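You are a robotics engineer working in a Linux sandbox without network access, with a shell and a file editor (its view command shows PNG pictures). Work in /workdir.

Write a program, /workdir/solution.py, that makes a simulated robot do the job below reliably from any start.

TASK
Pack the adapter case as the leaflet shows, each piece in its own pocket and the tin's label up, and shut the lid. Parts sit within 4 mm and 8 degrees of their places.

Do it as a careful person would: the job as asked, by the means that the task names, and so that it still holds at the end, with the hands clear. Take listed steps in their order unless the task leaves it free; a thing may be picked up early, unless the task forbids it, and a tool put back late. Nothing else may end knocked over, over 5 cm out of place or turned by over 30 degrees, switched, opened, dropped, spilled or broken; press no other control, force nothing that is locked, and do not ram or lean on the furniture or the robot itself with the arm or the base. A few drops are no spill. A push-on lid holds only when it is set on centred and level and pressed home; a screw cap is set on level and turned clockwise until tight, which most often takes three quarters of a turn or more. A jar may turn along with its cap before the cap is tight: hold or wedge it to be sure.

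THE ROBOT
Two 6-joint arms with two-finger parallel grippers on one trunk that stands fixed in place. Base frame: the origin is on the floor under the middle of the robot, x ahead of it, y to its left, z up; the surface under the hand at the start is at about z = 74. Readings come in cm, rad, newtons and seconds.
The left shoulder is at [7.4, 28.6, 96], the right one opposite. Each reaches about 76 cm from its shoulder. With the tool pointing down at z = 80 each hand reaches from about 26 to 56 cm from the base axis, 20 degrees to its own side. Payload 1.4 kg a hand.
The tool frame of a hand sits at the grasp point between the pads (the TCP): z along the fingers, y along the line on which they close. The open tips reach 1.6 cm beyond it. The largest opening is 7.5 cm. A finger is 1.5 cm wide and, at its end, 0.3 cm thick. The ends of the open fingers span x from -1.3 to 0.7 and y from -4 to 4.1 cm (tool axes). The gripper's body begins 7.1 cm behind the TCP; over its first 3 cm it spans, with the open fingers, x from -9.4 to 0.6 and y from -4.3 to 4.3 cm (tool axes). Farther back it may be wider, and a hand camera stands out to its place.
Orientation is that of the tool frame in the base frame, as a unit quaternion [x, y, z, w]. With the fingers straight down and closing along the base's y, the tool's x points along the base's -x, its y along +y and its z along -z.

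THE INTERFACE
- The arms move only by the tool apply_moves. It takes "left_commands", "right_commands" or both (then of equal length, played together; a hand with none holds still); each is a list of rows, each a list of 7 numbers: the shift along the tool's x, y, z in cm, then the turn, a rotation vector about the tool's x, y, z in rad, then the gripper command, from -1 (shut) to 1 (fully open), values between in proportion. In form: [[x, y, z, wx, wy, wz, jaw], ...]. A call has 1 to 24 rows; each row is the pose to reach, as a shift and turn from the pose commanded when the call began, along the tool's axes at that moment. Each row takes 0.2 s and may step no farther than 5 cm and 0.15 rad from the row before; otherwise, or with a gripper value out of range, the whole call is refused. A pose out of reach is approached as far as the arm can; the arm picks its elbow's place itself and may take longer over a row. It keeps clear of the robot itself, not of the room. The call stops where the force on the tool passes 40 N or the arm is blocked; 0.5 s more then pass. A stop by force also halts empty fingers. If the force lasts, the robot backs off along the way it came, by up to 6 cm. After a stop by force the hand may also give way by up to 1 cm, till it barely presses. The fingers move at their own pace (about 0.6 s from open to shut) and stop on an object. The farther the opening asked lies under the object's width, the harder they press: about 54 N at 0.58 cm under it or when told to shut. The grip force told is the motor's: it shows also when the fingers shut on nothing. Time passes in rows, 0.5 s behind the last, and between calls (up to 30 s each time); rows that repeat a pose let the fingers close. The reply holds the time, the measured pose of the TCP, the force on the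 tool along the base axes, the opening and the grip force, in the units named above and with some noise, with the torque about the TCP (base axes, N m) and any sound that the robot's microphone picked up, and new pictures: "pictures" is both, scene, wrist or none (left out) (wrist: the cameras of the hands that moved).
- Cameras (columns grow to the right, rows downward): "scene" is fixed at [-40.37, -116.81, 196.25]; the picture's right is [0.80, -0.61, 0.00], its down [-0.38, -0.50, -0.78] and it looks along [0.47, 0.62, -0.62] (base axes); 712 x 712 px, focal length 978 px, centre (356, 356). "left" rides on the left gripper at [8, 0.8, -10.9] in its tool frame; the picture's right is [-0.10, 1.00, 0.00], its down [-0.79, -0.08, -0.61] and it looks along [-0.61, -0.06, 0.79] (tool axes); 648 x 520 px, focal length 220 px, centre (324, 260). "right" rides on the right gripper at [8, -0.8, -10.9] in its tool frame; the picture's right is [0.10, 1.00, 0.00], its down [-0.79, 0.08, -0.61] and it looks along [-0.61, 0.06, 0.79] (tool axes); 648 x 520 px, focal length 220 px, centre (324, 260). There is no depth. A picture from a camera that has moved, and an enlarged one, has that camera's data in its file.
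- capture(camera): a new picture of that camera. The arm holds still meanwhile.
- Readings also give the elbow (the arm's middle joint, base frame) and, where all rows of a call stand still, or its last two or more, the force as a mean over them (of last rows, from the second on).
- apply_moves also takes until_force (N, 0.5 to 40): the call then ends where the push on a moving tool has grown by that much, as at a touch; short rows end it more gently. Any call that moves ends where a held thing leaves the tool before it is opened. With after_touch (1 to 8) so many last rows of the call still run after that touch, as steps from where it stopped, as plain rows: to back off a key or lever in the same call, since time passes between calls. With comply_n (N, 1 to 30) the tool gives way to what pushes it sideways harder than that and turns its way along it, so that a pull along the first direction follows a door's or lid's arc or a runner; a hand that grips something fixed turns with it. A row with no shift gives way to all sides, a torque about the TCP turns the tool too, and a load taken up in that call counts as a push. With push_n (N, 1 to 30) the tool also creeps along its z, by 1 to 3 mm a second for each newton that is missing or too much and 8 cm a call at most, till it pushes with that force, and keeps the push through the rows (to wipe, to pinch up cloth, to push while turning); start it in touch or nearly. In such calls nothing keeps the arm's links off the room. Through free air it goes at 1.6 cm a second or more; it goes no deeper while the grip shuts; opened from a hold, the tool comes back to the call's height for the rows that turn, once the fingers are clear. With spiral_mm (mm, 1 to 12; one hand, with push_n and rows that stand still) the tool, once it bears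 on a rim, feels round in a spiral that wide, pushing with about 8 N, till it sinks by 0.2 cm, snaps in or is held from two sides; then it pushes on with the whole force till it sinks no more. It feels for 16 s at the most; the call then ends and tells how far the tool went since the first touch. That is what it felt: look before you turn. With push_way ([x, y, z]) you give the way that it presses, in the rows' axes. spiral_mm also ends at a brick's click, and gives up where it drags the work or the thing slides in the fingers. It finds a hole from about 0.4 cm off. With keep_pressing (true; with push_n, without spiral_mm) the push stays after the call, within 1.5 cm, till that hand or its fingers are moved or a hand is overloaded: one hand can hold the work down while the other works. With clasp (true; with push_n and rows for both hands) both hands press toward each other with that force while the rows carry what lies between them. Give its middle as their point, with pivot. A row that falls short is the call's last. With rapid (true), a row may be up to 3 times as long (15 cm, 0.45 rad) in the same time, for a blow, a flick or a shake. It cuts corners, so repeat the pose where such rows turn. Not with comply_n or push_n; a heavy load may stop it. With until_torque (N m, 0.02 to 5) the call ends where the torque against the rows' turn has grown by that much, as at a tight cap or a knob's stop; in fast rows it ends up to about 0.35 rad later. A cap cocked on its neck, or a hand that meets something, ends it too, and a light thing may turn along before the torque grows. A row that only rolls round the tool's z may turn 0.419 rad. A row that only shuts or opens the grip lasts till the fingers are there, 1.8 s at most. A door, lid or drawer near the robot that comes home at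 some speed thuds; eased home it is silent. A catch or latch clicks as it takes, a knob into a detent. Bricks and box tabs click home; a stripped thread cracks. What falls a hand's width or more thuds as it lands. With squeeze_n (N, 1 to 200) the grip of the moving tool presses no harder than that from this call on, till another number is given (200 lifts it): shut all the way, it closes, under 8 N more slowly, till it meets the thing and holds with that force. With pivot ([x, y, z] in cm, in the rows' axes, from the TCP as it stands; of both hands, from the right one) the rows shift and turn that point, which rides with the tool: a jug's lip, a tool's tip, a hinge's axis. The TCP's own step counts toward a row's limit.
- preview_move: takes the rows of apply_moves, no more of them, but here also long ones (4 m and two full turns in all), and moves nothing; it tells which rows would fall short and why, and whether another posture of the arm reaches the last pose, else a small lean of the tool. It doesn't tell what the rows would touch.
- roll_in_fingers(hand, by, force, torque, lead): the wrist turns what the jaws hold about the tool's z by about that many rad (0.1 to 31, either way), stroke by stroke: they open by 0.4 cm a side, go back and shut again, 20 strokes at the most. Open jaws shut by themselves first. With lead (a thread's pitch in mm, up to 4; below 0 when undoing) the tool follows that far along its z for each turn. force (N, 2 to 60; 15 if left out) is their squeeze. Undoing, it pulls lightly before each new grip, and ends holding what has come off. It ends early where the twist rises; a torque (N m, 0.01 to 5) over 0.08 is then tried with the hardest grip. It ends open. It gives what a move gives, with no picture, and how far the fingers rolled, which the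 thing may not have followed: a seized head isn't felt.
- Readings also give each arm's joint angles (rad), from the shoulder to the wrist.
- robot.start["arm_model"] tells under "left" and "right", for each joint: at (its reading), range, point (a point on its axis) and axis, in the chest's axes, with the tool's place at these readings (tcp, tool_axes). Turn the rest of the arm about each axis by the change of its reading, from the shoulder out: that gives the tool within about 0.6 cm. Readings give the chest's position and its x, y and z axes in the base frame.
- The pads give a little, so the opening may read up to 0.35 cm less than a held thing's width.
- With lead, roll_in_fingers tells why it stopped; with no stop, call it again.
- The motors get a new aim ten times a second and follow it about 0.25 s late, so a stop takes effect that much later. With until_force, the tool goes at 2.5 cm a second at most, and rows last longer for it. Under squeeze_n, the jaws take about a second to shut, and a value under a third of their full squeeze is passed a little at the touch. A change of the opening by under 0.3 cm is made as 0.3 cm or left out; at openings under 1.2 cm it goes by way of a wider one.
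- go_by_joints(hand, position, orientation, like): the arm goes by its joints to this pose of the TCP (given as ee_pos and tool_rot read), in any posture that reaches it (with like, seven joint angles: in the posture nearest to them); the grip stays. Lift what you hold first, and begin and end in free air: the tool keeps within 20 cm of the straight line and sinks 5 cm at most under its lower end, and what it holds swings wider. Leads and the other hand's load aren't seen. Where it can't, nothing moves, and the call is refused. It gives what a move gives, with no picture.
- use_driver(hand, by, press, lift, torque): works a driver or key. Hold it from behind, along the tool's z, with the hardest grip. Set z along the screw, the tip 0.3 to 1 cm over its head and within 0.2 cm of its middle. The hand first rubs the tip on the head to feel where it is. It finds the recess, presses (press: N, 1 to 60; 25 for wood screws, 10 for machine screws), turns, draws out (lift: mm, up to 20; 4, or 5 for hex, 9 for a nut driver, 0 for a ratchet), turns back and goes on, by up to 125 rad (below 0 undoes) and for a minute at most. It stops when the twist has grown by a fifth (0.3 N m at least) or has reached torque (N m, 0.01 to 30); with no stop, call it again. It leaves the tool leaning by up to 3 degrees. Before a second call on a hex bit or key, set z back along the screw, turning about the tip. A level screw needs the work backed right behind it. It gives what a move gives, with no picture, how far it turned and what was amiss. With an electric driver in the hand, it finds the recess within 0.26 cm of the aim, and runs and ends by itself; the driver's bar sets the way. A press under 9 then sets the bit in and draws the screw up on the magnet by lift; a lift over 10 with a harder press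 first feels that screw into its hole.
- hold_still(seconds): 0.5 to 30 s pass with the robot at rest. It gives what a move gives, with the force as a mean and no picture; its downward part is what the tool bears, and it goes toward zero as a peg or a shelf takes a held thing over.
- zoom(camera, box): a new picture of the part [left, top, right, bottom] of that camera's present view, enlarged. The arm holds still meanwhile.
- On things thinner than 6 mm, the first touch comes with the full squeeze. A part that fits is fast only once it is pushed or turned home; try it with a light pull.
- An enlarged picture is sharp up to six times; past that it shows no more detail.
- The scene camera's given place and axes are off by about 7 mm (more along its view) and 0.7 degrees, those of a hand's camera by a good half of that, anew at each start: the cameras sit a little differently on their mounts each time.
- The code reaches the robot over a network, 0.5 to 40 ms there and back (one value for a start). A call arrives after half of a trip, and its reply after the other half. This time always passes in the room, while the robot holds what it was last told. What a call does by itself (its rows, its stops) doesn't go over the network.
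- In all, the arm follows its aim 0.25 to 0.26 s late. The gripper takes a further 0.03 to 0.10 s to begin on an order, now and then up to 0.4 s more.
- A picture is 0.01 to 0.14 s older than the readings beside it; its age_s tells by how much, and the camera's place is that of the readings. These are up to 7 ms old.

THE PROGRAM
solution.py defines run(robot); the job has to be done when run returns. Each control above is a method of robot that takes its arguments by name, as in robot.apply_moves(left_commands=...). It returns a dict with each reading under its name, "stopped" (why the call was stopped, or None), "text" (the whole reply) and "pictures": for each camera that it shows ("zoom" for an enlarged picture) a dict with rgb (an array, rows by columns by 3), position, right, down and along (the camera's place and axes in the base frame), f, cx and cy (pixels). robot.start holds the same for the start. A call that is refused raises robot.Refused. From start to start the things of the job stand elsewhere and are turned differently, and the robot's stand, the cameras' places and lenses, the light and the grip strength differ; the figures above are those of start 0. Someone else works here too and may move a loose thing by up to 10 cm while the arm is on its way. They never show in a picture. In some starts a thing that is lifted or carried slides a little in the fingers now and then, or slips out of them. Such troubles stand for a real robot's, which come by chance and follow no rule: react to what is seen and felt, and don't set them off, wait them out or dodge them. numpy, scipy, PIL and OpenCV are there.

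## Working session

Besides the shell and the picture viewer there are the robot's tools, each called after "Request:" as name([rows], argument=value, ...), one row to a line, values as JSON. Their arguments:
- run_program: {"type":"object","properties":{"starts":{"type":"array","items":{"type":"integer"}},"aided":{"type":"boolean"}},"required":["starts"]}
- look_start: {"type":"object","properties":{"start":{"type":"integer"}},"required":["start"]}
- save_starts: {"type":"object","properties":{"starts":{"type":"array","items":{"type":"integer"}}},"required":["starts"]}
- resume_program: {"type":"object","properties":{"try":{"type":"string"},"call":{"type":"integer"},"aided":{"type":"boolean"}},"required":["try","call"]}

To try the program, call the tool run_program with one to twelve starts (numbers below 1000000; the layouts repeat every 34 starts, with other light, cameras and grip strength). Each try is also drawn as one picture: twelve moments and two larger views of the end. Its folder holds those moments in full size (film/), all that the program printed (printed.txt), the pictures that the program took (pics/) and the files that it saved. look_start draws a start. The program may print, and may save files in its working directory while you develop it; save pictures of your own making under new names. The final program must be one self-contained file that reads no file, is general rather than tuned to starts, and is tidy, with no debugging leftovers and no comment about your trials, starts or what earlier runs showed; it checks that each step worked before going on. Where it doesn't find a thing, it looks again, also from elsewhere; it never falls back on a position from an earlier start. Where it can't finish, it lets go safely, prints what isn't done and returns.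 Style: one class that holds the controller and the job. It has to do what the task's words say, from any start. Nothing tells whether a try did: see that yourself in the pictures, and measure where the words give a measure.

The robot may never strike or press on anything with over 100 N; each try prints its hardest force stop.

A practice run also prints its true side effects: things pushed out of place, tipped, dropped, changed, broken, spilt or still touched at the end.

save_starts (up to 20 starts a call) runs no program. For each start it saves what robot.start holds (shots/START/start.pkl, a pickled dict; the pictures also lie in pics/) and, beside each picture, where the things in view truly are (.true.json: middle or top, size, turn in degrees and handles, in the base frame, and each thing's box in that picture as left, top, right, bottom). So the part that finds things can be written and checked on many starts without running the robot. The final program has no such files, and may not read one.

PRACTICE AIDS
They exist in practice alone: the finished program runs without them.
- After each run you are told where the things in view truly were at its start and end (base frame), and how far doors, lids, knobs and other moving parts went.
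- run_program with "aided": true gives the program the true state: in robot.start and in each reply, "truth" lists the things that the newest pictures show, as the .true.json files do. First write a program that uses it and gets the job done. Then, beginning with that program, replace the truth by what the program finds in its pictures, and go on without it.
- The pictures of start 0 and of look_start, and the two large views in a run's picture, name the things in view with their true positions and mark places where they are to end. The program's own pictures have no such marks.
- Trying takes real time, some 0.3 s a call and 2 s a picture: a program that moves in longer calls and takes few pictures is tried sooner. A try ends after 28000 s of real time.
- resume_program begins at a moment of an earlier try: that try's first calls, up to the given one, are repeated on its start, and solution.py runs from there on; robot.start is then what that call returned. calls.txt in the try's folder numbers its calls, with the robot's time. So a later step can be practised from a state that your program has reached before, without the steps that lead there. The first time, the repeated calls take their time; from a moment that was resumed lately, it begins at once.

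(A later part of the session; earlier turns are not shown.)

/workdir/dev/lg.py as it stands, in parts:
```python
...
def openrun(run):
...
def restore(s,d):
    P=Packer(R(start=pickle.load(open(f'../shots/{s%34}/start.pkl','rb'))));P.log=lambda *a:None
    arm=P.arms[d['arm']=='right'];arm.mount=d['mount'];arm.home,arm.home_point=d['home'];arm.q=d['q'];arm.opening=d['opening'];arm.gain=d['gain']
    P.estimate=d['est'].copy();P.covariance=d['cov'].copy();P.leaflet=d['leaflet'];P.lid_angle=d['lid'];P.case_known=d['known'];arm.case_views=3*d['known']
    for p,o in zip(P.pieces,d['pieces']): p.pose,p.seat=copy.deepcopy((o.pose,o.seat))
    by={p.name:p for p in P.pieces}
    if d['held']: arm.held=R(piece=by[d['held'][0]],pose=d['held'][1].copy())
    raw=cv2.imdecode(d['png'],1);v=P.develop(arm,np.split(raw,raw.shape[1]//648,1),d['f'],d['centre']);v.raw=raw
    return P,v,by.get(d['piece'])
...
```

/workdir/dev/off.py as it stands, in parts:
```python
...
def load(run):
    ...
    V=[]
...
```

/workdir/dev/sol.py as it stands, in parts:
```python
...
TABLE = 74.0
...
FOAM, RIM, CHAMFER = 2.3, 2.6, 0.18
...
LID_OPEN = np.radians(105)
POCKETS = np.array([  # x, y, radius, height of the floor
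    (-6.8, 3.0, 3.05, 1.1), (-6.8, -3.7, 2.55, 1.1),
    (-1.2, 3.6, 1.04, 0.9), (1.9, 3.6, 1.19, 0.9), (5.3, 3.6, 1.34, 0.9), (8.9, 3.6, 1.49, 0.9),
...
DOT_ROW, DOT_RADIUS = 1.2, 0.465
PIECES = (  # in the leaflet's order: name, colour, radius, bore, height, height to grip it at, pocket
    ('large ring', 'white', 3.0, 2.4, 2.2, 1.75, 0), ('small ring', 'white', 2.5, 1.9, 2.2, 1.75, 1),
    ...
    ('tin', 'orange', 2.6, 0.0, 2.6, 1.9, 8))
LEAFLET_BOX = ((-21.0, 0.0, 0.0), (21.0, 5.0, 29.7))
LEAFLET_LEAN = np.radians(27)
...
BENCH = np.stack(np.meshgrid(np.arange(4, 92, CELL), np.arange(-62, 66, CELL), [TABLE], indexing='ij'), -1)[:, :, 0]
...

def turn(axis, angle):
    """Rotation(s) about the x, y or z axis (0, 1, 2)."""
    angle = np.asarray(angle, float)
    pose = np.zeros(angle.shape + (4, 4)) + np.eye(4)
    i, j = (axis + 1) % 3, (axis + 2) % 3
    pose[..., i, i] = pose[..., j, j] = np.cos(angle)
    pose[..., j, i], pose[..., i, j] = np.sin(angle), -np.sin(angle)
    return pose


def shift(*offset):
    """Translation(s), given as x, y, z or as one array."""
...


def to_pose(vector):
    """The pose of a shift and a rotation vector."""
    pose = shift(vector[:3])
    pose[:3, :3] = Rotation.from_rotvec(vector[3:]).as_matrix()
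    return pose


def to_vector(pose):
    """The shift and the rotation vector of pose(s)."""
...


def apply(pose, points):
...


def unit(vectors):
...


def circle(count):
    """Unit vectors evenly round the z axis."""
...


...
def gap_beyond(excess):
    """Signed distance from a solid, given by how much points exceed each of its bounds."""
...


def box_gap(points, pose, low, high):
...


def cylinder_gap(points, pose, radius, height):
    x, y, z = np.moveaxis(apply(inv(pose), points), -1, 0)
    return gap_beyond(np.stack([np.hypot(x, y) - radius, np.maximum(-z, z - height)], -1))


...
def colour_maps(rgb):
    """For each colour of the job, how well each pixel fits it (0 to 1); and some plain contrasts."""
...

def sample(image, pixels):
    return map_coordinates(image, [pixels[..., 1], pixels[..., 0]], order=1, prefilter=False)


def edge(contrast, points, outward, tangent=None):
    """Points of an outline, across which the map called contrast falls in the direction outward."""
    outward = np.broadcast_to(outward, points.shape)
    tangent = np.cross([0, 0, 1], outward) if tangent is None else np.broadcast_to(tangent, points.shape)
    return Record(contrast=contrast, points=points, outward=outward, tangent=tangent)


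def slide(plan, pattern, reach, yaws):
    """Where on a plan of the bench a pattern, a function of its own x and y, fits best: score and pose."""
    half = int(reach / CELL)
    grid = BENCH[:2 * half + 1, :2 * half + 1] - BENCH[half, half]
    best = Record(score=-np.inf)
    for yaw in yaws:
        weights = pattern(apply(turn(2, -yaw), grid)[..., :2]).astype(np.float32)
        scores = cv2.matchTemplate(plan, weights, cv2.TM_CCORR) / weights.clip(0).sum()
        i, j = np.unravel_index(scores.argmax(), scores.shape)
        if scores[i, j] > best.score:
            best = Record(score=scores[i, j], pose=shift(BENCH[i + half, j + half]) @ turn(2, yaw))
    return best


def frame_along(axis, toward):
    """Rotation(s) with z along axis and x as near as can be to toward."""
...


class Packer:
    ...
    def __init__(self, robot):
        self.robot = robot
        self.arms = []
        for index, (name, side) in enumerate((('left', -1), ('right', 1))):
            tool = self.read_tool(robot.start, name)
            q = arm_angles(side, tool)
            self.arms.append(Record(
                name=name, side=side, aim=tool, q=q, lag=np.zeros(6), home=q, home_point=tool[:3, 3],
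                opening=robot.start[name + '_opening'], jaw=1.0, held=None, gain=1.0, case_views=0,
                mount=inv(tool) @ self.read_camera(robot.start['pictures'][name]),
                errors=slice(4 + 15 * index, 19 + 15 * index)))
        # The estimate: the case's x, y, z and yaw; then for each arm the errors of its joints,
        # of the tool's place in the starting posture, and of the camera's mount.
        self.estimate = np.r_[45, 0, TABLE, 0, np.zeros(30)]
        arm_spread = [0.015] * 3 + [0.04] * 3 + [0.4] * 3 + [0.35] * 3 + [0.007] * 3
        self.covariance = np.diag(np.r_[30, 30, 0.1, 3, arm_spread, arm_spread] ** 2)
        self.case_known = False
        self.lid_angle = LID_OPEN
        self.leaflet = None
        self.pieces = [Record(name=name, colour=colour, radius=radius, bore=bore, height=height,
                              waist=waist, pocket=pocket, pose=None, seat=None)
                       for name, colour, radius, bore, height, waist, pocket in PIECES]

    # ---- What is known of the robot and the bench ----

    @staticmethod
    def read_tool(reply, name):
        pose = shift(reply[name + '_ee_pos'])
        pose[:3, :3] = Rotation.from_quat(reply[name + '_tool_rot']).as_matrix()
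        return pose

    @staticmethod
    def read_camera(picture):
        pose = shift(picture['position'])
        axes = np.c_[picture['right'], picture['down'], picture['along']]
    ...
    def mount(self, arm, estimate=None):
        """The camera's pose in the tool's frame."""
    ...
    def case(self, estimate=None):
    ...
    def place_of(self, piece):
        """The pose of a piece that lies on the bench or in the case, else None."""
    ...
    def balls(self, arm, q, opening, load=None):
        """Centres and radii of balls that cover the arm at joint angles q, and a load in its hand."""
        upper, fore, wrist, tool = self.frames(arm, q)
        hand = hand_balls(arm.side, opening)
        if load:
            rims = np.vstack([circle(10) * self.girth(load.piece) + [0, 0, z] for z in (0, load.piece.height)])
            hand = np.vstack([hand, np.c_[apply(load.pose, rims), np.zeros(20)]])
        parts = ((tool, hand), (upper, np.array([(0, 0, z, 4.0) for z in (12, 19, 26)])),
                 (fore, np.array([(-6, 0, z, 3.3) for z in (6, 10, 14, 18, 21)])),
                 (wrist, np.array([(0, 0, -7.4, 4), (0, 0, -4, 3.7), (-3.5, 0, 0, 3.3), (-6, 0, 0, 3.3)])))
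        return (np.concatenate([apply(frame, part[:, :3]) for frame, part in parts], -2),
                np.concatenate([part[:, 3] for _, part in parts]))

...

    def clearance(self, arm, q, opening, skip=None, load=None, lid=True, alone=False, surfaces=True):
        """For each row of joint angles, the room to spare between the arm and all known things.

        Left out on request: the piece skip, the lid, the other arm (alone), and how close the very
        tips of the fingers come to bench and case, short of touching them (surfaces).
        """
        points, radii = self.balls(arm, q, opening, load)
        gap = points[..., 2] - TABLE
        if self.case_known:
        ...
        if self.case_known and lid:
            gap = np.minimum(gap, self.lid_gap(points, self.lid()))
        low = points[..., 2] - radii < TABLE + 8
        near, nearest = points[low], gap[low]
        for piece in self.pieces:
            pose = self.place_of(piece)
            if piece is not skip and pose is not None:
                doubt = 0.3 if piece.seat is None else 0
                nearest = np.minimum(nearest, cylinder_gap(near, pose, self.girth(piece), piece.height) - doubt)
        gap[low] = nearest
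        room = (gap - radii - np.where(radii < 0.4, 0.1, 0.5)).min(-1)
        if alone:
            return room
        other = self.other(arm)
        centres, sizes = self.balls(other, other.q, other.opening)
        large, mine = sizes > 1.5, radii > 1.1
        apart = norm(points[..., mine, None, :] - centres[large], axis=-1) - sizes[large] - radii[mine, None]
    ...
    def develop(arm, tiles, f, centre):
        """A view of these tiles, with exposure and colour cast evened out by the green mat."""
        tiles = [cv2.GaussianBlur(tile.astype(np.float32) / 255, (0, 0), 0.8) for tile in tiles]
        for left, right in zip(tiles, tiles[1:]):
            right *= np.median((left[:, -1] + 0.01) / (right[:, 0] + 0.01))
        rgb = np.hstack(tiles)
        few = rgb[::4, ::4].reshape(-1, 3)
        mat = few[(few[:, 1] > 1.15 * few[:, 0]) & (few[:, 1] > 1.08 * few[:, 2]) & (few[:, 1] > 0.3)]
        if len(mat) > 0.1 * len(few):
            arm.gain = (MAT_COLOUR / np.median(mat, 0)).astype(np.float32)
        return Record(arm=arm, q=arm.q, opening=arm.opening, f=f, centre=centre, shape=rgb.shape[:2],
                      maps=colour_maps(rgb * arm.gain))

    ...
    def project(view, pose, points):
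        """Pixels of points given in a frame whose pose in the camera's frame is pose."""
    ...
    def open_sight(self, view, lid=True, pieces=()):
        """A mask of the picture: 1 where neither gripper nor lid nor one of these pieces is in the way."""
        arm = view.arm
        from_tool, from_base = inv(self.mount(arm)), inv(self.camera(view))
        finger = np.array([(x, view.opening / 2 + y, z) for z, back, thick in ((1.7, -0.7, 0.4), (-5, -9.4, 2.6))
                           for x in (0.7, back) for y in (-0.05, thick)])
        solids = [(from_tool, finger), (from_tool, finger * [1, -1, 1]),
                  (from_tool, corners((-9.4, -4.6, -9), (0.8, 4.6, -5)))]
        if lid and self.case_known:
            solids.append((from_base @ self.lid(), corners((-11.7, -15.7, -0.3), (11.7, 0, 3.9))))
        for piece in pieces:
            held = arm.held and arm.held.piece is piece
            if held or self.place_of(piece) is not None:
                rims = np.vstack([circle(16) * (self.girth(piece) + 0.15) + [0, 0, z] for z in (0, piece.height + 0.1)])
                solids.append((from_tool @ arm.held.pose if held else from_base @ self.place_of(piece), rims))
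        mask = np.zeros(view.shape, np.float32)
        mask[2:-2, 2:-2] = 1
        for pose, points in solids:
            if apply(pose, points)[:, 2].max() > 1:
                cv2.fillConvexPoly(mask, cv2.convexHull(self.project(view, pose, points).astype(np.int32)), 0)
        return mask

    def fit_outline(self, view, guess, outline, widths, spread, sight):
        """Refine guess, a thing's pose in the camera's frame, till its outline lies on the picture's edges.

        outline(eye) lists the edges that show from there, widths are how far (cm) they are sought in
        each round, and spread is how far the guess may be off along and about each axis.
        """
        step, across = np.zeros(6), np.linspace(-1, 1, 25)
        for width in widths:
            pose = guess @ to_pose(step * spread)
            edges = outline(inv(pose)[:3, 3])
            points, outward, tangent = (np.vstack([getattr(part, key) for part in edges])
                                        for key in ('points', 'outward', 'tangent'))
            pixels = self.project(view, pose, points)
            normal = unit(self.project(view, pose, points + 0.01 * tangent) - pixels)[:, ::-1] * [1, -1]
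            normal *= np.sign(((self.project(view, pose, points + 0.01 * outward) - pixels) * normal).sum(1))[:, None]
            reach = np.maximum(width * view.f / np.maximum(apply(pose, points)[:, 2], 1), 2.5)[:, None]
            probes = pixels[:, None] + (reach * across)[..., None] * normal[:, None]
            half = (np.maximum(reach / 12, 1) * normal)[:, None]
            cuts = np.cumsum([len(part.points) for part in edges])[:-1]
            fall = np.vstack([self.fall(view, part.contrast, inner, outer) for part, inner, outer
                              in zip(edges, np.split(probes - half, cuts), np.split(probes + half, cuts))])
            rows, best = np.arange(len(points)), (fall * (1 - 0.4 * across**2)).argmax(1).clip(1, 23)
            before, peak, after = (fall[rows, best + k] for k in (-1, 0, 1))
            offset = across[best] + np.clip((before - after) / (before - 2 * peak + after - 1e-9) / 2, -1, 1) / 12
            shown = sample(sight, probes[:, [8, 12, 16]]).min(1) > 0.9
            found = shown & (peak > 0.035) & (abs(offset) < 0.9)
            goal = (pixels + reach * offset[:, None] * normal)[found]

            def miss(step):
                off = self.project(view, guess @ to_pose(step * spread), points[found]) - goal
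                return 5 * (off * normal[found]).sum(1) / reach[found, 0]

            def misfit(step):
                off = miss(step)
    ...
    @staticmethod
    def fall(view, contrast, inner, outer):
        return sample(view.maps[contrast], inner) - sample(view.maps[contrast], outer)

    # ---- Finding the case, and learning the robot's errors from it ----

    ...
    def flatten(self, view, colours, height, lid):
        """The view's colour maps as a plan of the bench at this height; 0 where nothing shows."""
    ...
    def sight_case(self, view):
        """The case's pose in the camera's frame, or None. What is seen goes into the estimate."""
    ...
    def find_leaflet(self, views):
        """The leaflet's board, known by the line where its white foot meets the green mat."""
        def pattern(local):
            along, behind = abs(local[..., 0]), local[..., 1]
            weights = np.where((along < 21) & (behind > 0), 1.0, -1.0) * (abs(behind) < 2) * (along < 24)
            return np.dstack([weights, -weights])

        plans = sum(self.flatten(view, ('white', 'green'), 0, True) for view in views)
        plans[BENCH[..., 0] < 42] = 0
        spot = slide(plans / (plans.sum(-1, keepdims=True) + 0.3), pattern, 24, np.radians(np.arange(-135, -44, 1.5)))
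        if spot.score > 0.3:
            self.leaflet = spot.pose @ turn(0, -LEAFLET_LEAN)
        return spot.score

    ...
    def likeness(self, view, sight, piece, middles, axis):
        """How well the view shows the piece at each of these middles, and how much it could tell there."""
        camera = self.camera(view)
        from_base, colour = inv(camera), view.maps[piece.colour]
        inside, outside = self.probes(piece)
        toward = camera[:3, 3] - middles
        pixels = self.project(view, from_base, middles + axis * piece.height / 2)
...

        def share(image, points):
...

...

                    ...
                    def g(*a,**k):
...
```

View /workdir/dev/m0.png

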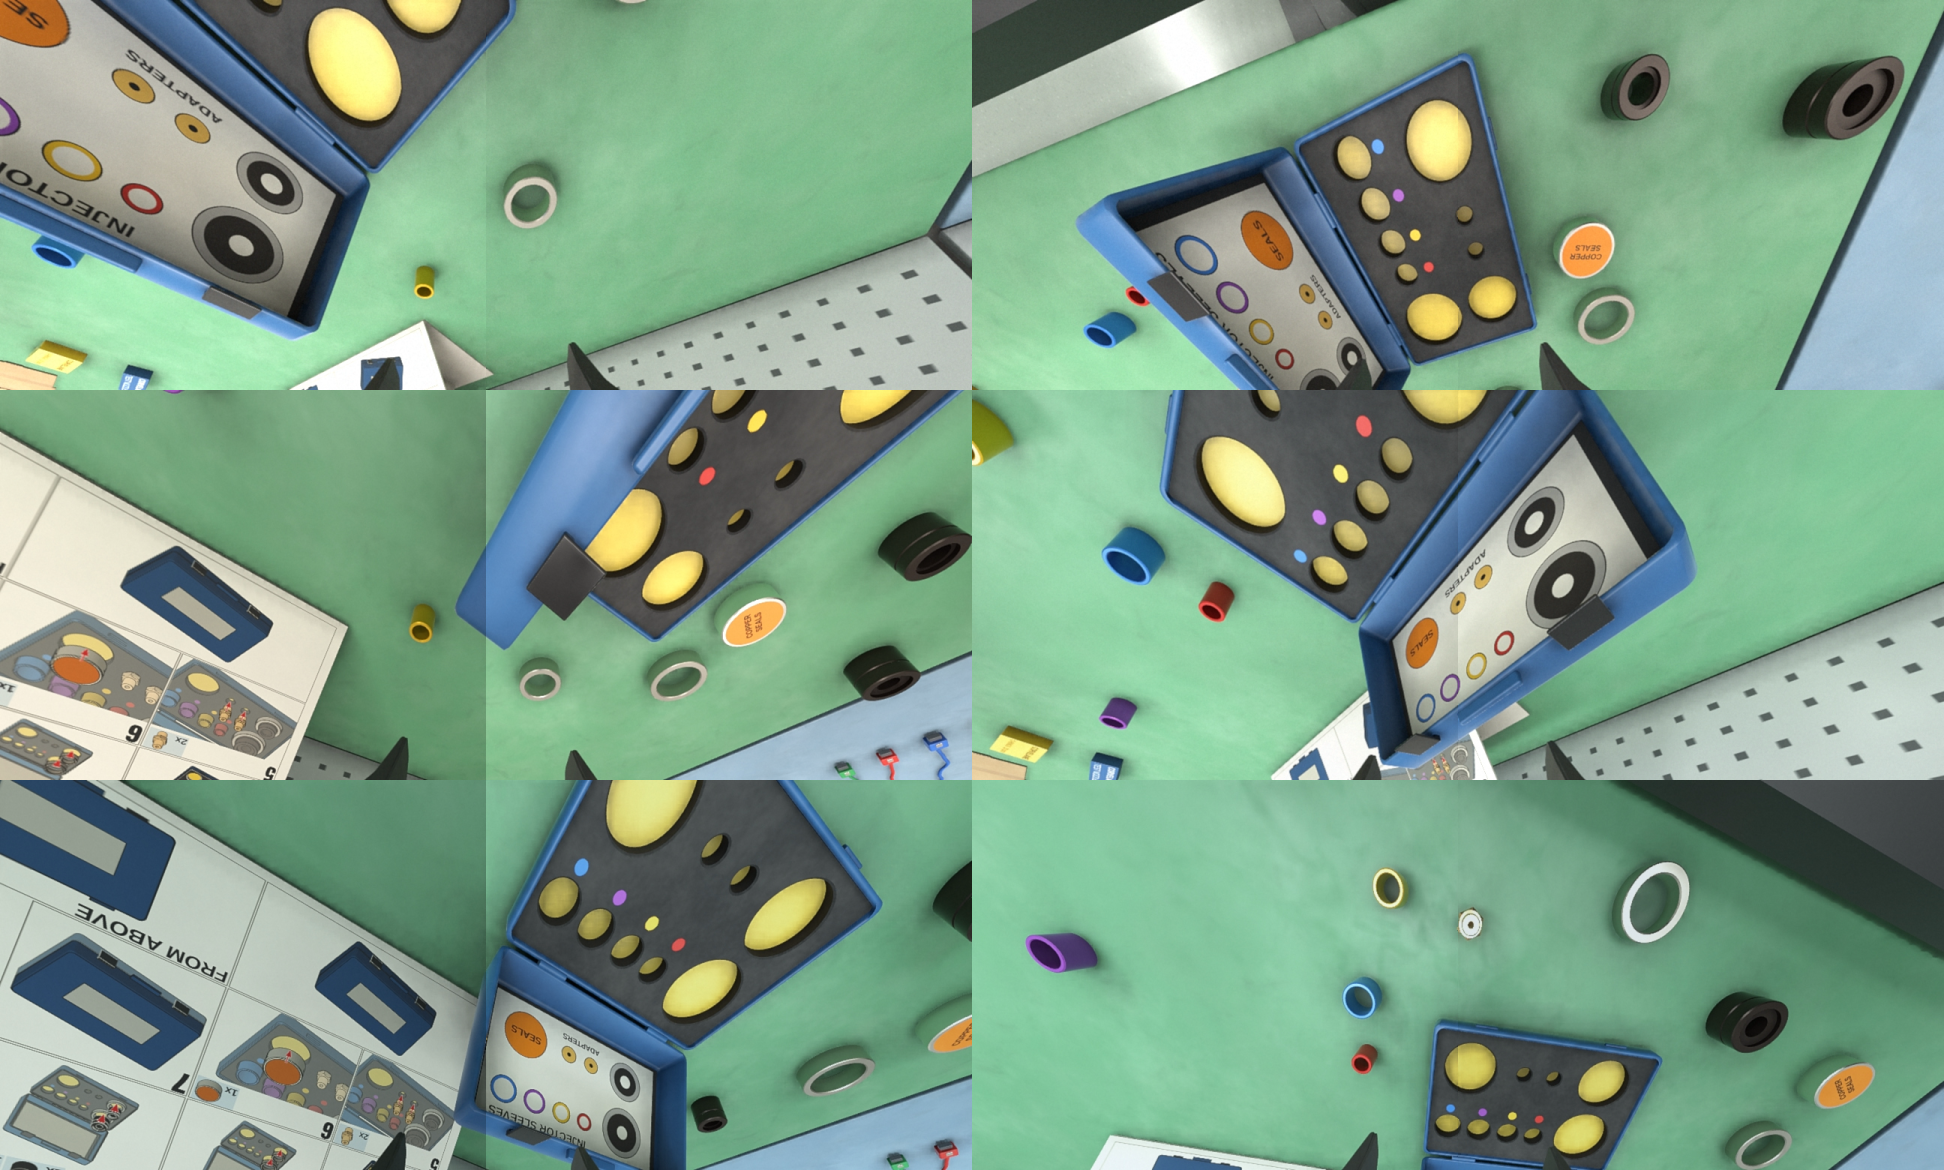

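```bash
cd /workdir/dev; cp -r src src_v1; cp sol.py sol_v1.py; python - <<'E'
import re
p='src/a_head.py';s=open(p).read()
a=s.index("PIECES = (");b=s.index("LEAFLET_BOX")
s=s[:a]+s[b:]
s=s.replace('''POCKETS = np.array([  # x, y, radius, height of the floor
    (-6.8, 3.0, 3.05, 1.1), (-6.8, -3.7, 2.55, 1.1),''','''POCKETS = np.array([  # x, y, radius, height of the floor
    (-6.8, 3.0, 3.05, 1.05), (-6.8, -3.7, 2.55, 1.05),''')
s=s.replace('''

def turn(axis, angle):''','''DRAWS = np.random.default_rng(0).normal(size=(500, 6))


def mirrored(upper):
    return upper + [(radius, -z) for radius, z in upper[::-1]]


def tube(radius, bore, top, chamfer):
    return mirrored([(radius, top - 0.085), (radius - 0.08, top), (bore + chamfer, top), (bore, top - chamfer)])


def hub(radius, top):
    return [(radius, top - 0.11), (radius - 0.095, top), (radius - 0.6, top), (radius - 0.6, top - 0.5),
            (0.9, top - 0.5), (0.9, -top), (radius - 0.05, -top), (radius, 0.05 - top)]


ADAPTER = mirrored([(1.1, 0.35), (0.89, 0.5), (0.6, 0.5), (0.7, 0.7), (0.7, 1.96), (0.62, 2.1), (0.24, 2.1)])
TIN = [(2.6, 0.4), (2.6, 1.18), (2.5, 1.3), (2.3, 1.3), (0, 1.3), (0, -1.3), (2.48, -1.3), (2.55, -1.22), (2.55, 0.4)]
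# In the leaflet's order: name, colour, pocket, radius and height above the middle where it is gripped,
# and the section (radius, height above the middle) that it is turned to.
PIECES = (
    ('large ring', 'white', 0, 3.0, 0.65, tube(3.0, 2.3, 1.1, 0.1)),
    ('small ring', 'white', 1, 2.5, 0.65, tube(2.5, 1.8, 1.1, 0.1)),
    ('large hub', 'dark', 0, 2.25, 1.1, hub(2.25, 2.1)),
    ('small hub', 'dark', 1, 1.75, 1.0, hub(1.75, 1.9)),
    ('red sleeve', 'red', 2, 1.0, 0.6, tube(1.0, 0.7, 1.6, 0.05)),
    ('yellow sleeve', 'yellow', 3, 1.15, 0.6, tube(1.15, 0.85, 1.6, 0.05)),
    ('purple sleeve', 'purple', 4, 1.3, 0.6, tube(1.3, 1.0, 1.6, 0.05)),
    ('blue sleeve', 'blue', 5, 1.45, 0.6, tube(1.45, 1.15, 1.6, 0.05)),
    ('first adapter', 'brass', 6, 0.7, 1.5, ADAPTER),
    ('second adapter', 'brass', 7, 0.7, 1.5, ADAPTER),
    ('tin', 'orange', 8, 2.6, 0.6, TIN))


def turn(axis, angle):''',1)
s=s.replace('''    """The pose of a shift and a rotation vector."""
    pose = shift(vector[:3])
    pose[:3, :3] = Rotation.from_rotvec(vector[3:]).as_matrix()''','''    """The pose(s) of a shift and a rotation vector."""
    pose = shift(vector[..., :3])
    pose[..., :3, :3] = Rotation.from_rotvec(vector[..., 3:]).as_matrix()''')
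s=s.replace('''def cylinder_gap(points, pose, radius, height):
    x, y, z = np.moveaxis(apply(inv(pose), points), -1, 0)
    return gap_beyond(np.stack([np.hypot(x, y) - radius, np.maximum(-z, z - height)], -1))
''','''def piece_gap(points, pose, piece):
    x, y, z = np.moveaxis(apply(inv(pose), points), -1, 0)
    return gap_beyond(np.stack([np.hypot(x, y) - piece.girth, abs(z) - piece.half], -1))


def rims(piece, margin=0.0):
    """Points round both ends of the cylinder that encloses a piece."""
    return np.vstack([circle(14) * (piece.girth + margin) + [0, 0, end * (piece.half + margin)] for end in (-1, 1)])


def within_section(points, section):
    """Whether points lie in the solid that is turned to this section."""
    radius, z = norm(points[..., :2], axis=-1)[..., None], points[..., 2:]
    (r0, z0), (r1, z1) = section.T, np.roll(section, 1, 0).T
    return (((z0 > z) != (z1 > z)) & (radius < r0 + (r1 - r0) * (z - z0) / (z1 - z0 + 1e-12))).sum(-1) % 2 == 1
''')
s=s.replace('''def sample(image, pixels):''','''def edge_field(rgb):
    """The direction of the edge at each pixel, as a complex number of twice its angle and of size up to 1."""
    slope = sum((cv2.Sobel(plane, -1, 1, 0) + 1j * cv2.Sobel(plane, -1, 0, 1))**2 for plane in cv2.split(np.sqrt(rgb + 0.02)))
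    return -slope / (abs(slope) + 0.012)


def sample(image, pixels):''')
s=s.replace('''    """Points of an outline, across which the map called contrast falls in the direction outward."""''','''    """Points of an outline, across which the map called contrast falls outward (None: any change counts)."""''')
s=s.replace('''def slide(plan''','''def joined(edges):
    return [np.vstack([getattr(part, key) for part in edges]) for key in ('points', 'outward', 'tangent')]


def slide(plan''')
open(p,'w').write(s)

p='src/b_init.py';s=open(p).read()
a=s.index("        self.pieces = [");b=s.index("    # ---- What is known")
s=s[:a]+'''        self.pieces = []
        for name, colour, pocket, radius, waist, section in PIECES:
            girth, half = np.max(section, 0)
            self.pieces.append(Record(name=name, colour=colour, pocket=pocket, radius=radius, waist=waist, girth=girth,
                                      half=half, section=np.array(section), pose=None, seat=None))

'''+s[b:]
open(p,'w').write(s)

p='src/c_move.py';s=open(p).read()
s=s.replace('''            rims = np.vstack([circle(10) * self.girth(load.piece) + [0, 0, z] for z in (0, load.piece.height)])
            hand = np.vstack([hand, np.c_[apply(load.pose, rims), np.zeros(20)]])
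''','''            hand = np.vstack([hand, np.pad(apply(load.pose, rims(load.piece)), ((0, 0), (0, 1)))])
''')
a=s.index("    @staticmethod\n    def girth");b=s.index("    def clearance")
s=s[:a]+s[b:]
s=s.replace("cylinder_gap(near, pose, self.girth(piece), piece.height)","piece_gap(near, pose, piece)")
open(p,'w').write(s)

p='src/d_see.py';s=open(p).read()
s=s.replace('''                      maps=colour_maps(rgb * arm.gain))''','''                      rgb=rgb, maps=colour_maps(rgb * arm.gain), field=edge_field(rgb))''')
s=s.replace('''                rims = np.vstack([circle(16) * (self.girth(piece) + 0.15) + [0, 0, z] for z in (0, piece.height + 0.1)])
                solids.append((from_tool @ arm.held.pose if held else from_base @ self.place_of(piece), rims))
''','''                solids.append((from_tool @ arm.held.pose if held else from_base @ self.place_of(piece), rims(piece, 0.15)))
''')
s=s.replace('''            points, outward, tangent = (np.vstack([getattr(part, key) for part in edges])
                                        for key in ('points', 'outward', 'tangent'))
''','''            points, outward, tangent = joined(edges)
''')
s=s.replace("(peak > 0.035)","(peak > 0.03)")
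s=s.replace('''    def fall(view, contrast, inner, outer):
''','''    def fall(view, contrast, inner, outer):
        if contrast is None:
            return norm([sample(plane, inner) - sample(plane, outer) for plane in cv2.split(view.rgb)], axis=0)
''')
s=s.replace('''    def fit_outline(''','''    def agreement(self, view, poses, edges, sight, blur):
        """For each pose in the camera's frame, how much of the edges runs within blur (cm) of the picture's."""
        points, _, tangent = joined(edges)
        pixels = self.project(view, poses, points)
        along = unit(self.project(view, poses, points + 0.01 * tangent) - pixels) @ [1, 1j]
        size = blur * view.f / norm(poses[0, :3, 3])
        field = [cv2.GaussianBlur(part, (0, 0), size) * sight for part in (view.field.real, view.field.imag)]
        match = sample(field[0], pixels) * (along**2).real + sample(field[1], pixels) * (along**2).imag
        return match.sum(-1) / (sample(sight, pixels).sum(-1) + 0.15 * len(points))

    def hunt(self, view, guess, outline, spread, sight):
        """The pose within about spread of guess at which an outline agrees best with the picture, with a score."""
        middle, root = np.zeros(6), np.eye(6)
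        for blur in (0.14, 0.1, 0.07, 0.05, 0.035, 0.02):
            steps = np.vstack([middle, middle + DRAWS @ root.T])
            poses = guess @ to_pose(steps * spread)
            scores = self.agreement(view, poses, outline(inv(poses[0])[:3, 3]), sight, blur)
            best = np.argsort(0.002 * (steps**2).sum(1) - scores)[:24]
            middle, root = steps[best[:8]].mean(0), np.linalg.cholesky(np.cov(steps[best].T) + 1e-4 * np.eye(6))
        return Record(pose=poses[best[0]], score=scores[best[0]])

    def fit_outline(''')
open(p,'w').write(s)
E
cat > src/f_pieces.py <<'E'
    # ---- Finding the leaflet and the pieces ----

    def find_leaflet(self, views):
        """The leaflet's board, known by the line where its white foot meets the green mat."""
        def pattern(local):
            along, behind = abs(local[..., 0]), local[..., 1]
            weights = np.where((along < 21) & (behind > 0), 1.0, -1.0) * (abs(behind) < 2) * (along < 24)
            return np.dstack([weights, -weights])

        plans = sum(self.flatten(view, ('white', 'green'), 0, True) for view in views)
        plans[BENCH[..., 0] < 42] = 0
        spot = slide(plans / (plans.sum(-1, keepdims=True) + 0.3), pattern, 24, np.radians(np.arange(-135, -44, 1.5)))
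        if spot.score > 0.3:
            self.leaflet = spot.pose @ turn(0, -LEAFLET_LEAN)

    @staticmethod
    def probes(piece):
        """Points that show a piece's colour and points just beyond it, seen from +x +z."""
        top, ring = np.array([0, 0, piece.half]), circle(12)
        if piece.colour == 'white':
            return ring * (piece.radius - 0.35) + top, np.vstack([ring * (piece.radius + 0.45), ring * (piece.radius - 1.15)]) + top
        if piece.colour == 'orange':
            return ring * (piece.radius - 0.7) + top, ring * (piece.radius + 0.3) + top
        front, around = ring[[-2, -1, 0, 1, 2]] * (piece.radius - 0.15), ring * (piece.radius + 0.5)
        inside = [front + level * top for level in (-0.8, 0, 0.8)] + [ring[3:10] * (piece.radius - 0.2) + top]
        return np.vstack(inside), np.vstack([around[np.r_[-3:4]] - top, around[3:10] + top])

    def likeness(self, view, sight, piece, middles, axis):
        """How well the view shows the piece at each of these middles, and how much it could tell there."""
        camera = self.camera(view)
        from_base, colour = inv(camera), view.maps[piece.colour]
        inside, outside = self.probes(piece)
        toward = camera[:3, 3] - middles
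        pixels = self.project(view, from_base, middles + [0, 0, axis[2] * piece.half])
        weight = sample(sight, pixels) * (view.f / 14 / norm(toward, axis=1)).clip(0, 1.5) ** 2
        size = max(int(2.2 * piece.radius * view.f / norm(toward, axis=1).min()), 3)
        near = (weight > 0) & (sample(cv2.blur(colour, (size, size)), pixels) > 0.03)
        ends = np.where((toward[near] @ axis)[:, None] < 0, -axis, axis)
        turned = np.swapaxes(frame_along(ends, toward[near]), 1, 2)

        def share(image, points):
            where = self.project(view, from_base, middles[near, None] + points @ turned)
            shown = sample(sight, where)
            return (sample(image, where) * shown).sum(1) / (shown.sum(1) + 0.5), shown.mean(1)

        score = np.zeros(len(middles))
        own, shown = share(colour, inside)
        score[near] = own * (0.75 + 0.25 * share(view.maps['green'], outside)[0]) - share(colour, outside)[0]
        weight[near] *= shown**2
        return score, weight

    @staticmethod
    def postures(piece):
        """The ways a piece can rest on a level surface, standing first. A lying one has its y axis level."""
        lying = shift(0, 0, min(piece.girth, piece.radius + 0.25)) @ turn(2, np.radians(np.arange(0, 180, 22.5))) @ turn(1, np.pi / 2)
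        return [shift(0, 0, piece.half)] + list(lying) * int(piece.half > 0.7 * piece.radius)

    def spot_piece(self, views, piece, posture, around=None, reach=0.0, on_foam=False):
        """The place that looks most like the piece resting there in this posture, with a score."""
        cell = 0.3 if around is None else min(0.3, reach / 15)
        low, high = ((15, -54), (80, 60)) if around is None else (around[:2] - reach, around[:2] + reach)
        axes = *map(np.arange, low, high, (cell, cell)), [TABLE + on_foam * FOAM + posture[2, 3]]
        grid = np.stack(np.meshgrid(*axes, indexing='ij'), -1)[:, :, 0]
        middles = grid.reshape(-1, 3)
        beside = box_gap(middles, self.case(), (-11.5, -7.5, 0), (11.5, 7.5, 12))
        free = beside < 0 if on_foam else beside > piece.radius - 0.7
        for other in self.pieces:
            if other is not piece and self.place_of(other) is not None:
                apart = norm(middles[:, :2] - self.place_of(other)[:2, 3], axis=1)
                free &= apart > other.radius + max(piece.radius - 0.7, 0.6)
        sharp, wide, total = np.zeros((3,) + grid.shape[:2])
        for view in views:
            score, weight = (part.reshape(total.shape) for part in
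                             self.likeness(view, self.open_sight(view), piece, middles, posture[:3, 2]))
            sharp += weight * score
            wide += weight * cv2.dilate(score, np.ones((3, 3)))
            total += weight
        scores = np.where(free.reshape(total.shape), (wide + 0.2 * sharp) / (1.2 * total + 0.15), -1)
        at = np.unravel_index(scores.argmax(), scores.shape)
        return Record(score=scores[at], pose=shift(grid[at] - posture[:3, 3]) @ posture)

    @staticmethod
    def piece_outline(piece, eye):
        """The rims and flanks of a piece that show from eye; an adapter's hexagon is left out."""
        parts, out = [], circle(40)
        for (radius, z), (next_radius, next_z) in zip(piece.section, np.roll(piece.section, -1, 0)):
            if 0 < radius < piece.radius + 0.25:
                every = 1 if radius > 0.5 else 3
                parts.append(edge(None, out[::every] * radius + [0, 0, z], out[::every]))
                if radius == next_radius and abs(next_z - z) > 0.7 and norm(eye[:2]) > radius:
                    for side in (-1, 1):
                        angle = np.arctan2(eye[1], eye[0]) + side * np.arccos(radius / norm(eye[:2]))
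                        normal = turn(2, angle)[:3, 0]
                        heights = np.arange(min(z, next_z) + 0.1, max(z, next_z), 0.2)
                        parts.append(edge(None, normal * (radius + 0.002) + np.outer(heights, [0, 0, 1]), normal, [0, 0, 1]))
        points, outward, tangent = joined(parts)
        rays = points[:, None] + unit(eye - points)[:, None] * np.r_[0.03, 0.08, 0.15:6:0.2][:, None]
        shown = ~within_section(rays, piece.section).any(1)
        return [edge(None, points[shown], outward[shown], tangent[shown])]

    def fit_piece(self, view, piece, guess, spread):
        """A piece's exact pose in the camera's frame, within about spread of guess, with a score."""
        def outline(eye):
            return self.piece_outline(piece, eye)

        sight = self.open_sight(view, lid=False)
        found = self.hunt(view, guess, outline, np.array(spread), sight)
        found.pose = self.fit_outline(view, found.pose, outline, (0.05, 0.035), np.array(spread), sight).pose
        return found
E
python - <<'E'
p='/workdir/dev/lg.py';s=open(p).read()
s=s.replace("""    for p,o in zip(P.pieces,d['pieces']): p.pose,p.seat=copy.deepcopy((o.pose,o.seat))
""","""    old=hasattr(d['pieces'][0],'bore')
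    for p,o in zip(P.pieces,d['pieces']): p.pose,p.seat=[None if x is None else x@shift(0,0,p.half*old) for x in (o.pose,o.seat)]
""").replace("pose=d['held'][1].copy())","pose=d['held'][1]@shift(0,0,by[d['held'][0]].half*old))")
open(p,'w').write(s)
E
./build.sh hook_log.py; cat > q1.py <<'E'
from lg import *
rng=np.random.default_rng(1);bad=[]
for run in sys.argv[1:]:
  s,L=openrun(run)
  for i,d in enumerate(L):
    if d['tag'] in('pick','close','shut','place','after'):
        if d['tag']=='close' and i%4!=1: continue
        if d['tag']=='pick' and i%4: continue
        P,v,p=restore(s,d);t=time.time()
        if v.arm.held: g=inv(P.mount(v.arm))@v.arm.held.pose;sp=(.3,.08,.3,.005,.05,1e-4)
        elif d['tag']=='after': g=P.sight_case(v)@p.seat;sp=(.15,.15,.4,.04,.04,1e-4)
        else:
            spot=P.spot_piece([v],p,P.postures(p)[0],p.pose[:3,3],2.5);g=inv(P.camera(v))@spot.pose;sp=(.3,.3,.25,.008,.008,1e-4)
        F=[P.fit_piece(v,p,g@to_pose(rng.normal(size=6)*sp*(k>0)*.7),sp) for k in range(3)]
        X=np.array([f.pose[:3,3] for f in F])
        print(s,i,d['tag'],p.name[:11],'sc',np.round([f.score for f in F],2),'spread %.2f'%np.ptp(X,axis=0).max(),'step',to_vector(inv(g)@F[0].pose)[:3],'%.1fs'%((time.time()-t)/3))
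E
python q1.py 013_start2 014_start18
```

```text
1181 ../solution.py
2 11 shut large ring sc [0.62 0.63 0.63] spread 0.00 step [0.02 0.02 0.15] 0.2s
2 12 place large ring sc [0.7  0.69 0.71] spread 0.01 step [0.03 0.01 0.12] 0.2s
2 13 place large ring sc [0.74 0.74 0.74] spread 0.00 step [0.08 0.   0.17] 0.2s
2 14 place large ring sc [0.73 0.73 0.73] spread 0.00 step [ 0.13 -0.    0.3 ] 0.2s
2 15 place large ring sc [0.73 0.74 0.73] spread 0.00 step [ 0.16 -0.01  0.34] 0.2s
2 16 place large ring sc [0.72 0.72 0.72] spread 0.00 step [ 0.17 -0.01  0.35] 0.2s
2 17 place large ring sc [0.74 0.74 0.68] spread 0.00 step [ 0.2  -0.02  0.39] 0.2s
2 18 after large ring sc [0.76 0.76 0.76] spread 0.00 step [-0.02 -0.05 -0.09] 0.2s
2 20 pick small ring sc [0.66 0.66 0.66] spread 0.00 step [ 0.03  0.09 -0.13] 0.2s
2 24 pick small ring sc [0.67 0.67 0.67] spread 0.00 step [-0.25 -0.05  0.04] 0.2s
2 25 shut small ring sc [0.62 0.62 0.62] spread 0.00 step [0.37 0.02 0.02] 0.2s
2 26 place small ring sc [0.7 0.7 0.7] spread 0.00 step [ 0.16 -0.03  0.13] 0.2s
2 27 place small ring sc [0.72 0.72 0.72] spread 0.00 step [ 0.15 -0.01  0.11] 0.1s
2 28 place small ring sc [0.73 0.73 0.73] spread 0.00 step [ 0.08 -0.01  0.06] 0.2s
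2 29 place small ring sc [0.71 0.71 0.71] spread 0.00 step [ 0.05 -0.01  0.04] 0.2s
2 30 place small ring sc [0.7 0.7 0.7] spread 0.00 step [ 0.07 -0.01  0.05] 0.2s
2 31 after small ring sc [0.7 0.7 0.7] spread 0.00 step [-0.02  0.04 -0.07] 0.2s
2 32 pick large hub sc [0.64 0.64 0.63] spread 0.00 step [ 0.13  0.01 -0.13] 0.2s
2 36 shut large hub sc [0.52 0.53 0.52] spread 0.00 step [0.04 0.03 0.13] 0.2s
2 37 place large hub sc [0.56 0.56 0.56] spread 0.00 step [0.07 0.01 0.17] 0.2s
2 38 place large hub sc [0.56 0.56 0.56] spread 0.00 step [0.05 0.01 0.15] 0.2s
2 39 place large hub sc [0.5 0.5 0.5] spread 0.01 step [0.03 0.01 0.13] 0.2s
18 8 pick large ring sc [0.65 0.66 0.65] spread 0.00 step [ 0.17  0.09 -0.1 ] 0.2s
18 9 close large ring sc [0.55 0.55 0.55] spread 0.00 step [ 0.23  0.   -0.07] 0.2s
18 12 pick large ring sc [0.62 0.6  0.63] spread 0.00 step [ 0.43 -0.28 -0.1 ] 0.2s
18 13 close large ring sc [0.49 0.49 0.5 ] spread 0.00 step [ 0.46 -0.34 -0.1 ] 0.3s
18 16 pick large hub sc [0.73 0.72 0.71] spread 0.00 step [ 0.02 -0.25 -0.1 ] 0.3s
18 17 close large hub sc [0.62 0.62 0.61] spread 0.00 step [ 0.11 -0.26 -0.08] 0.2s
18 20 pick small hub sc [0.61 0.6  0.61] spread 0.00 step [ 0.08  0.03 -0.28] 0.2s
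18 21 close small hub sc [0.55 0.54 0.55] spread 0.00 step [ 0.16  0.06 -0.3 ] 0.2s
18 24 pick small hub sc [0.63 0.66 0.65] spread 0.00 step [ 0.88  0.04 -0.18] 0.2s
18 25 close small hub sc [0.52 0.52 0.56] spread 0.00 step [ 0.8   0.14 -0.18] 0.2s
18 28 pick red sleeve sc [0. 0. 0.] spread 0.55 step [0.   0.02 0.01] 0.2s
18 29 close red sleeve sc [0. 0. 0.] spread 0.48 step [ 0.06 -0.01  0.03] 0.2s
18 32 pick yellow slee sc [0.67 0.67 0.67] spread 0.00 step [ 0.01 -0.09  0.07] 0.2s
18 33 close yellow slee sc [0.66 0.66 0.64] spread 0.00 step [ 0.02 -0.09  0.1 ] 0.2s
18 36 pick yellow slee sc [0.65 0.65 0.64] spread 0.00 step [ 0.16 -0.11  0.09] 0.2s
18 37 close yellow slee sc [0.6 0.6 0.6] spread 0.00 step [0.03 0.13 0.09] 0.2s
18 40 pick purple slee sc [0.65 0.64 0.64] spread 0.00 step [ 0.33  0.05 -0.01] 0.2s
18 41 close purple slee sc [0.6  0.58 0.6 ] spread 0.00 step [ 0.28  0.08 -0.01] 0.2s
18 44 pick blue sleeve sc [0.65 0.65 0.65] spread 0.00 step [0.09 0.09 0.01] 0.2s
18 45 close blue sleeve sc [0.61 0.61 0.61] spread 0.00 step [0.2  0.09 0.01] 0.2s
18 48 pick blue sleeve sc [0.65 0.65 0.65] spread 0.00 step [0.13 0.23 0.08] 0.2s
18 49 close blue sleeve sc [0.58 0.58 0.58] spread 0.00 step [0.11 0.1  0.08] 0.2s
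18 52 pick second adap sc [0.5  0.43 0.5 ] spread 0.01 step [-0.22 -0.24  0.24] 0.2s
18 53 close second adap sc [0.49 0.5  0.5 ] spread 0.00 step [-0.3  -0.29  0.24] 0.2s
18 56 pick tin sc [0.65 0.65 0.66] spread 0.00 step [0.22 0.28 0.01] 0.1s
18 57 close tin sc [0.59 0.59 0.48] spread 0.00 step [0.32 0.18 0.02] 0.2s
18 60 pick tin sc [0.67 0.66 0.66] spread 0.00 step [0.24 0.1  0.02] 0.2s
18 61 close tin sc [0.65 0.64 0.64] spread 0.00 step [0.27 0.15 0.03] 0.2s
```

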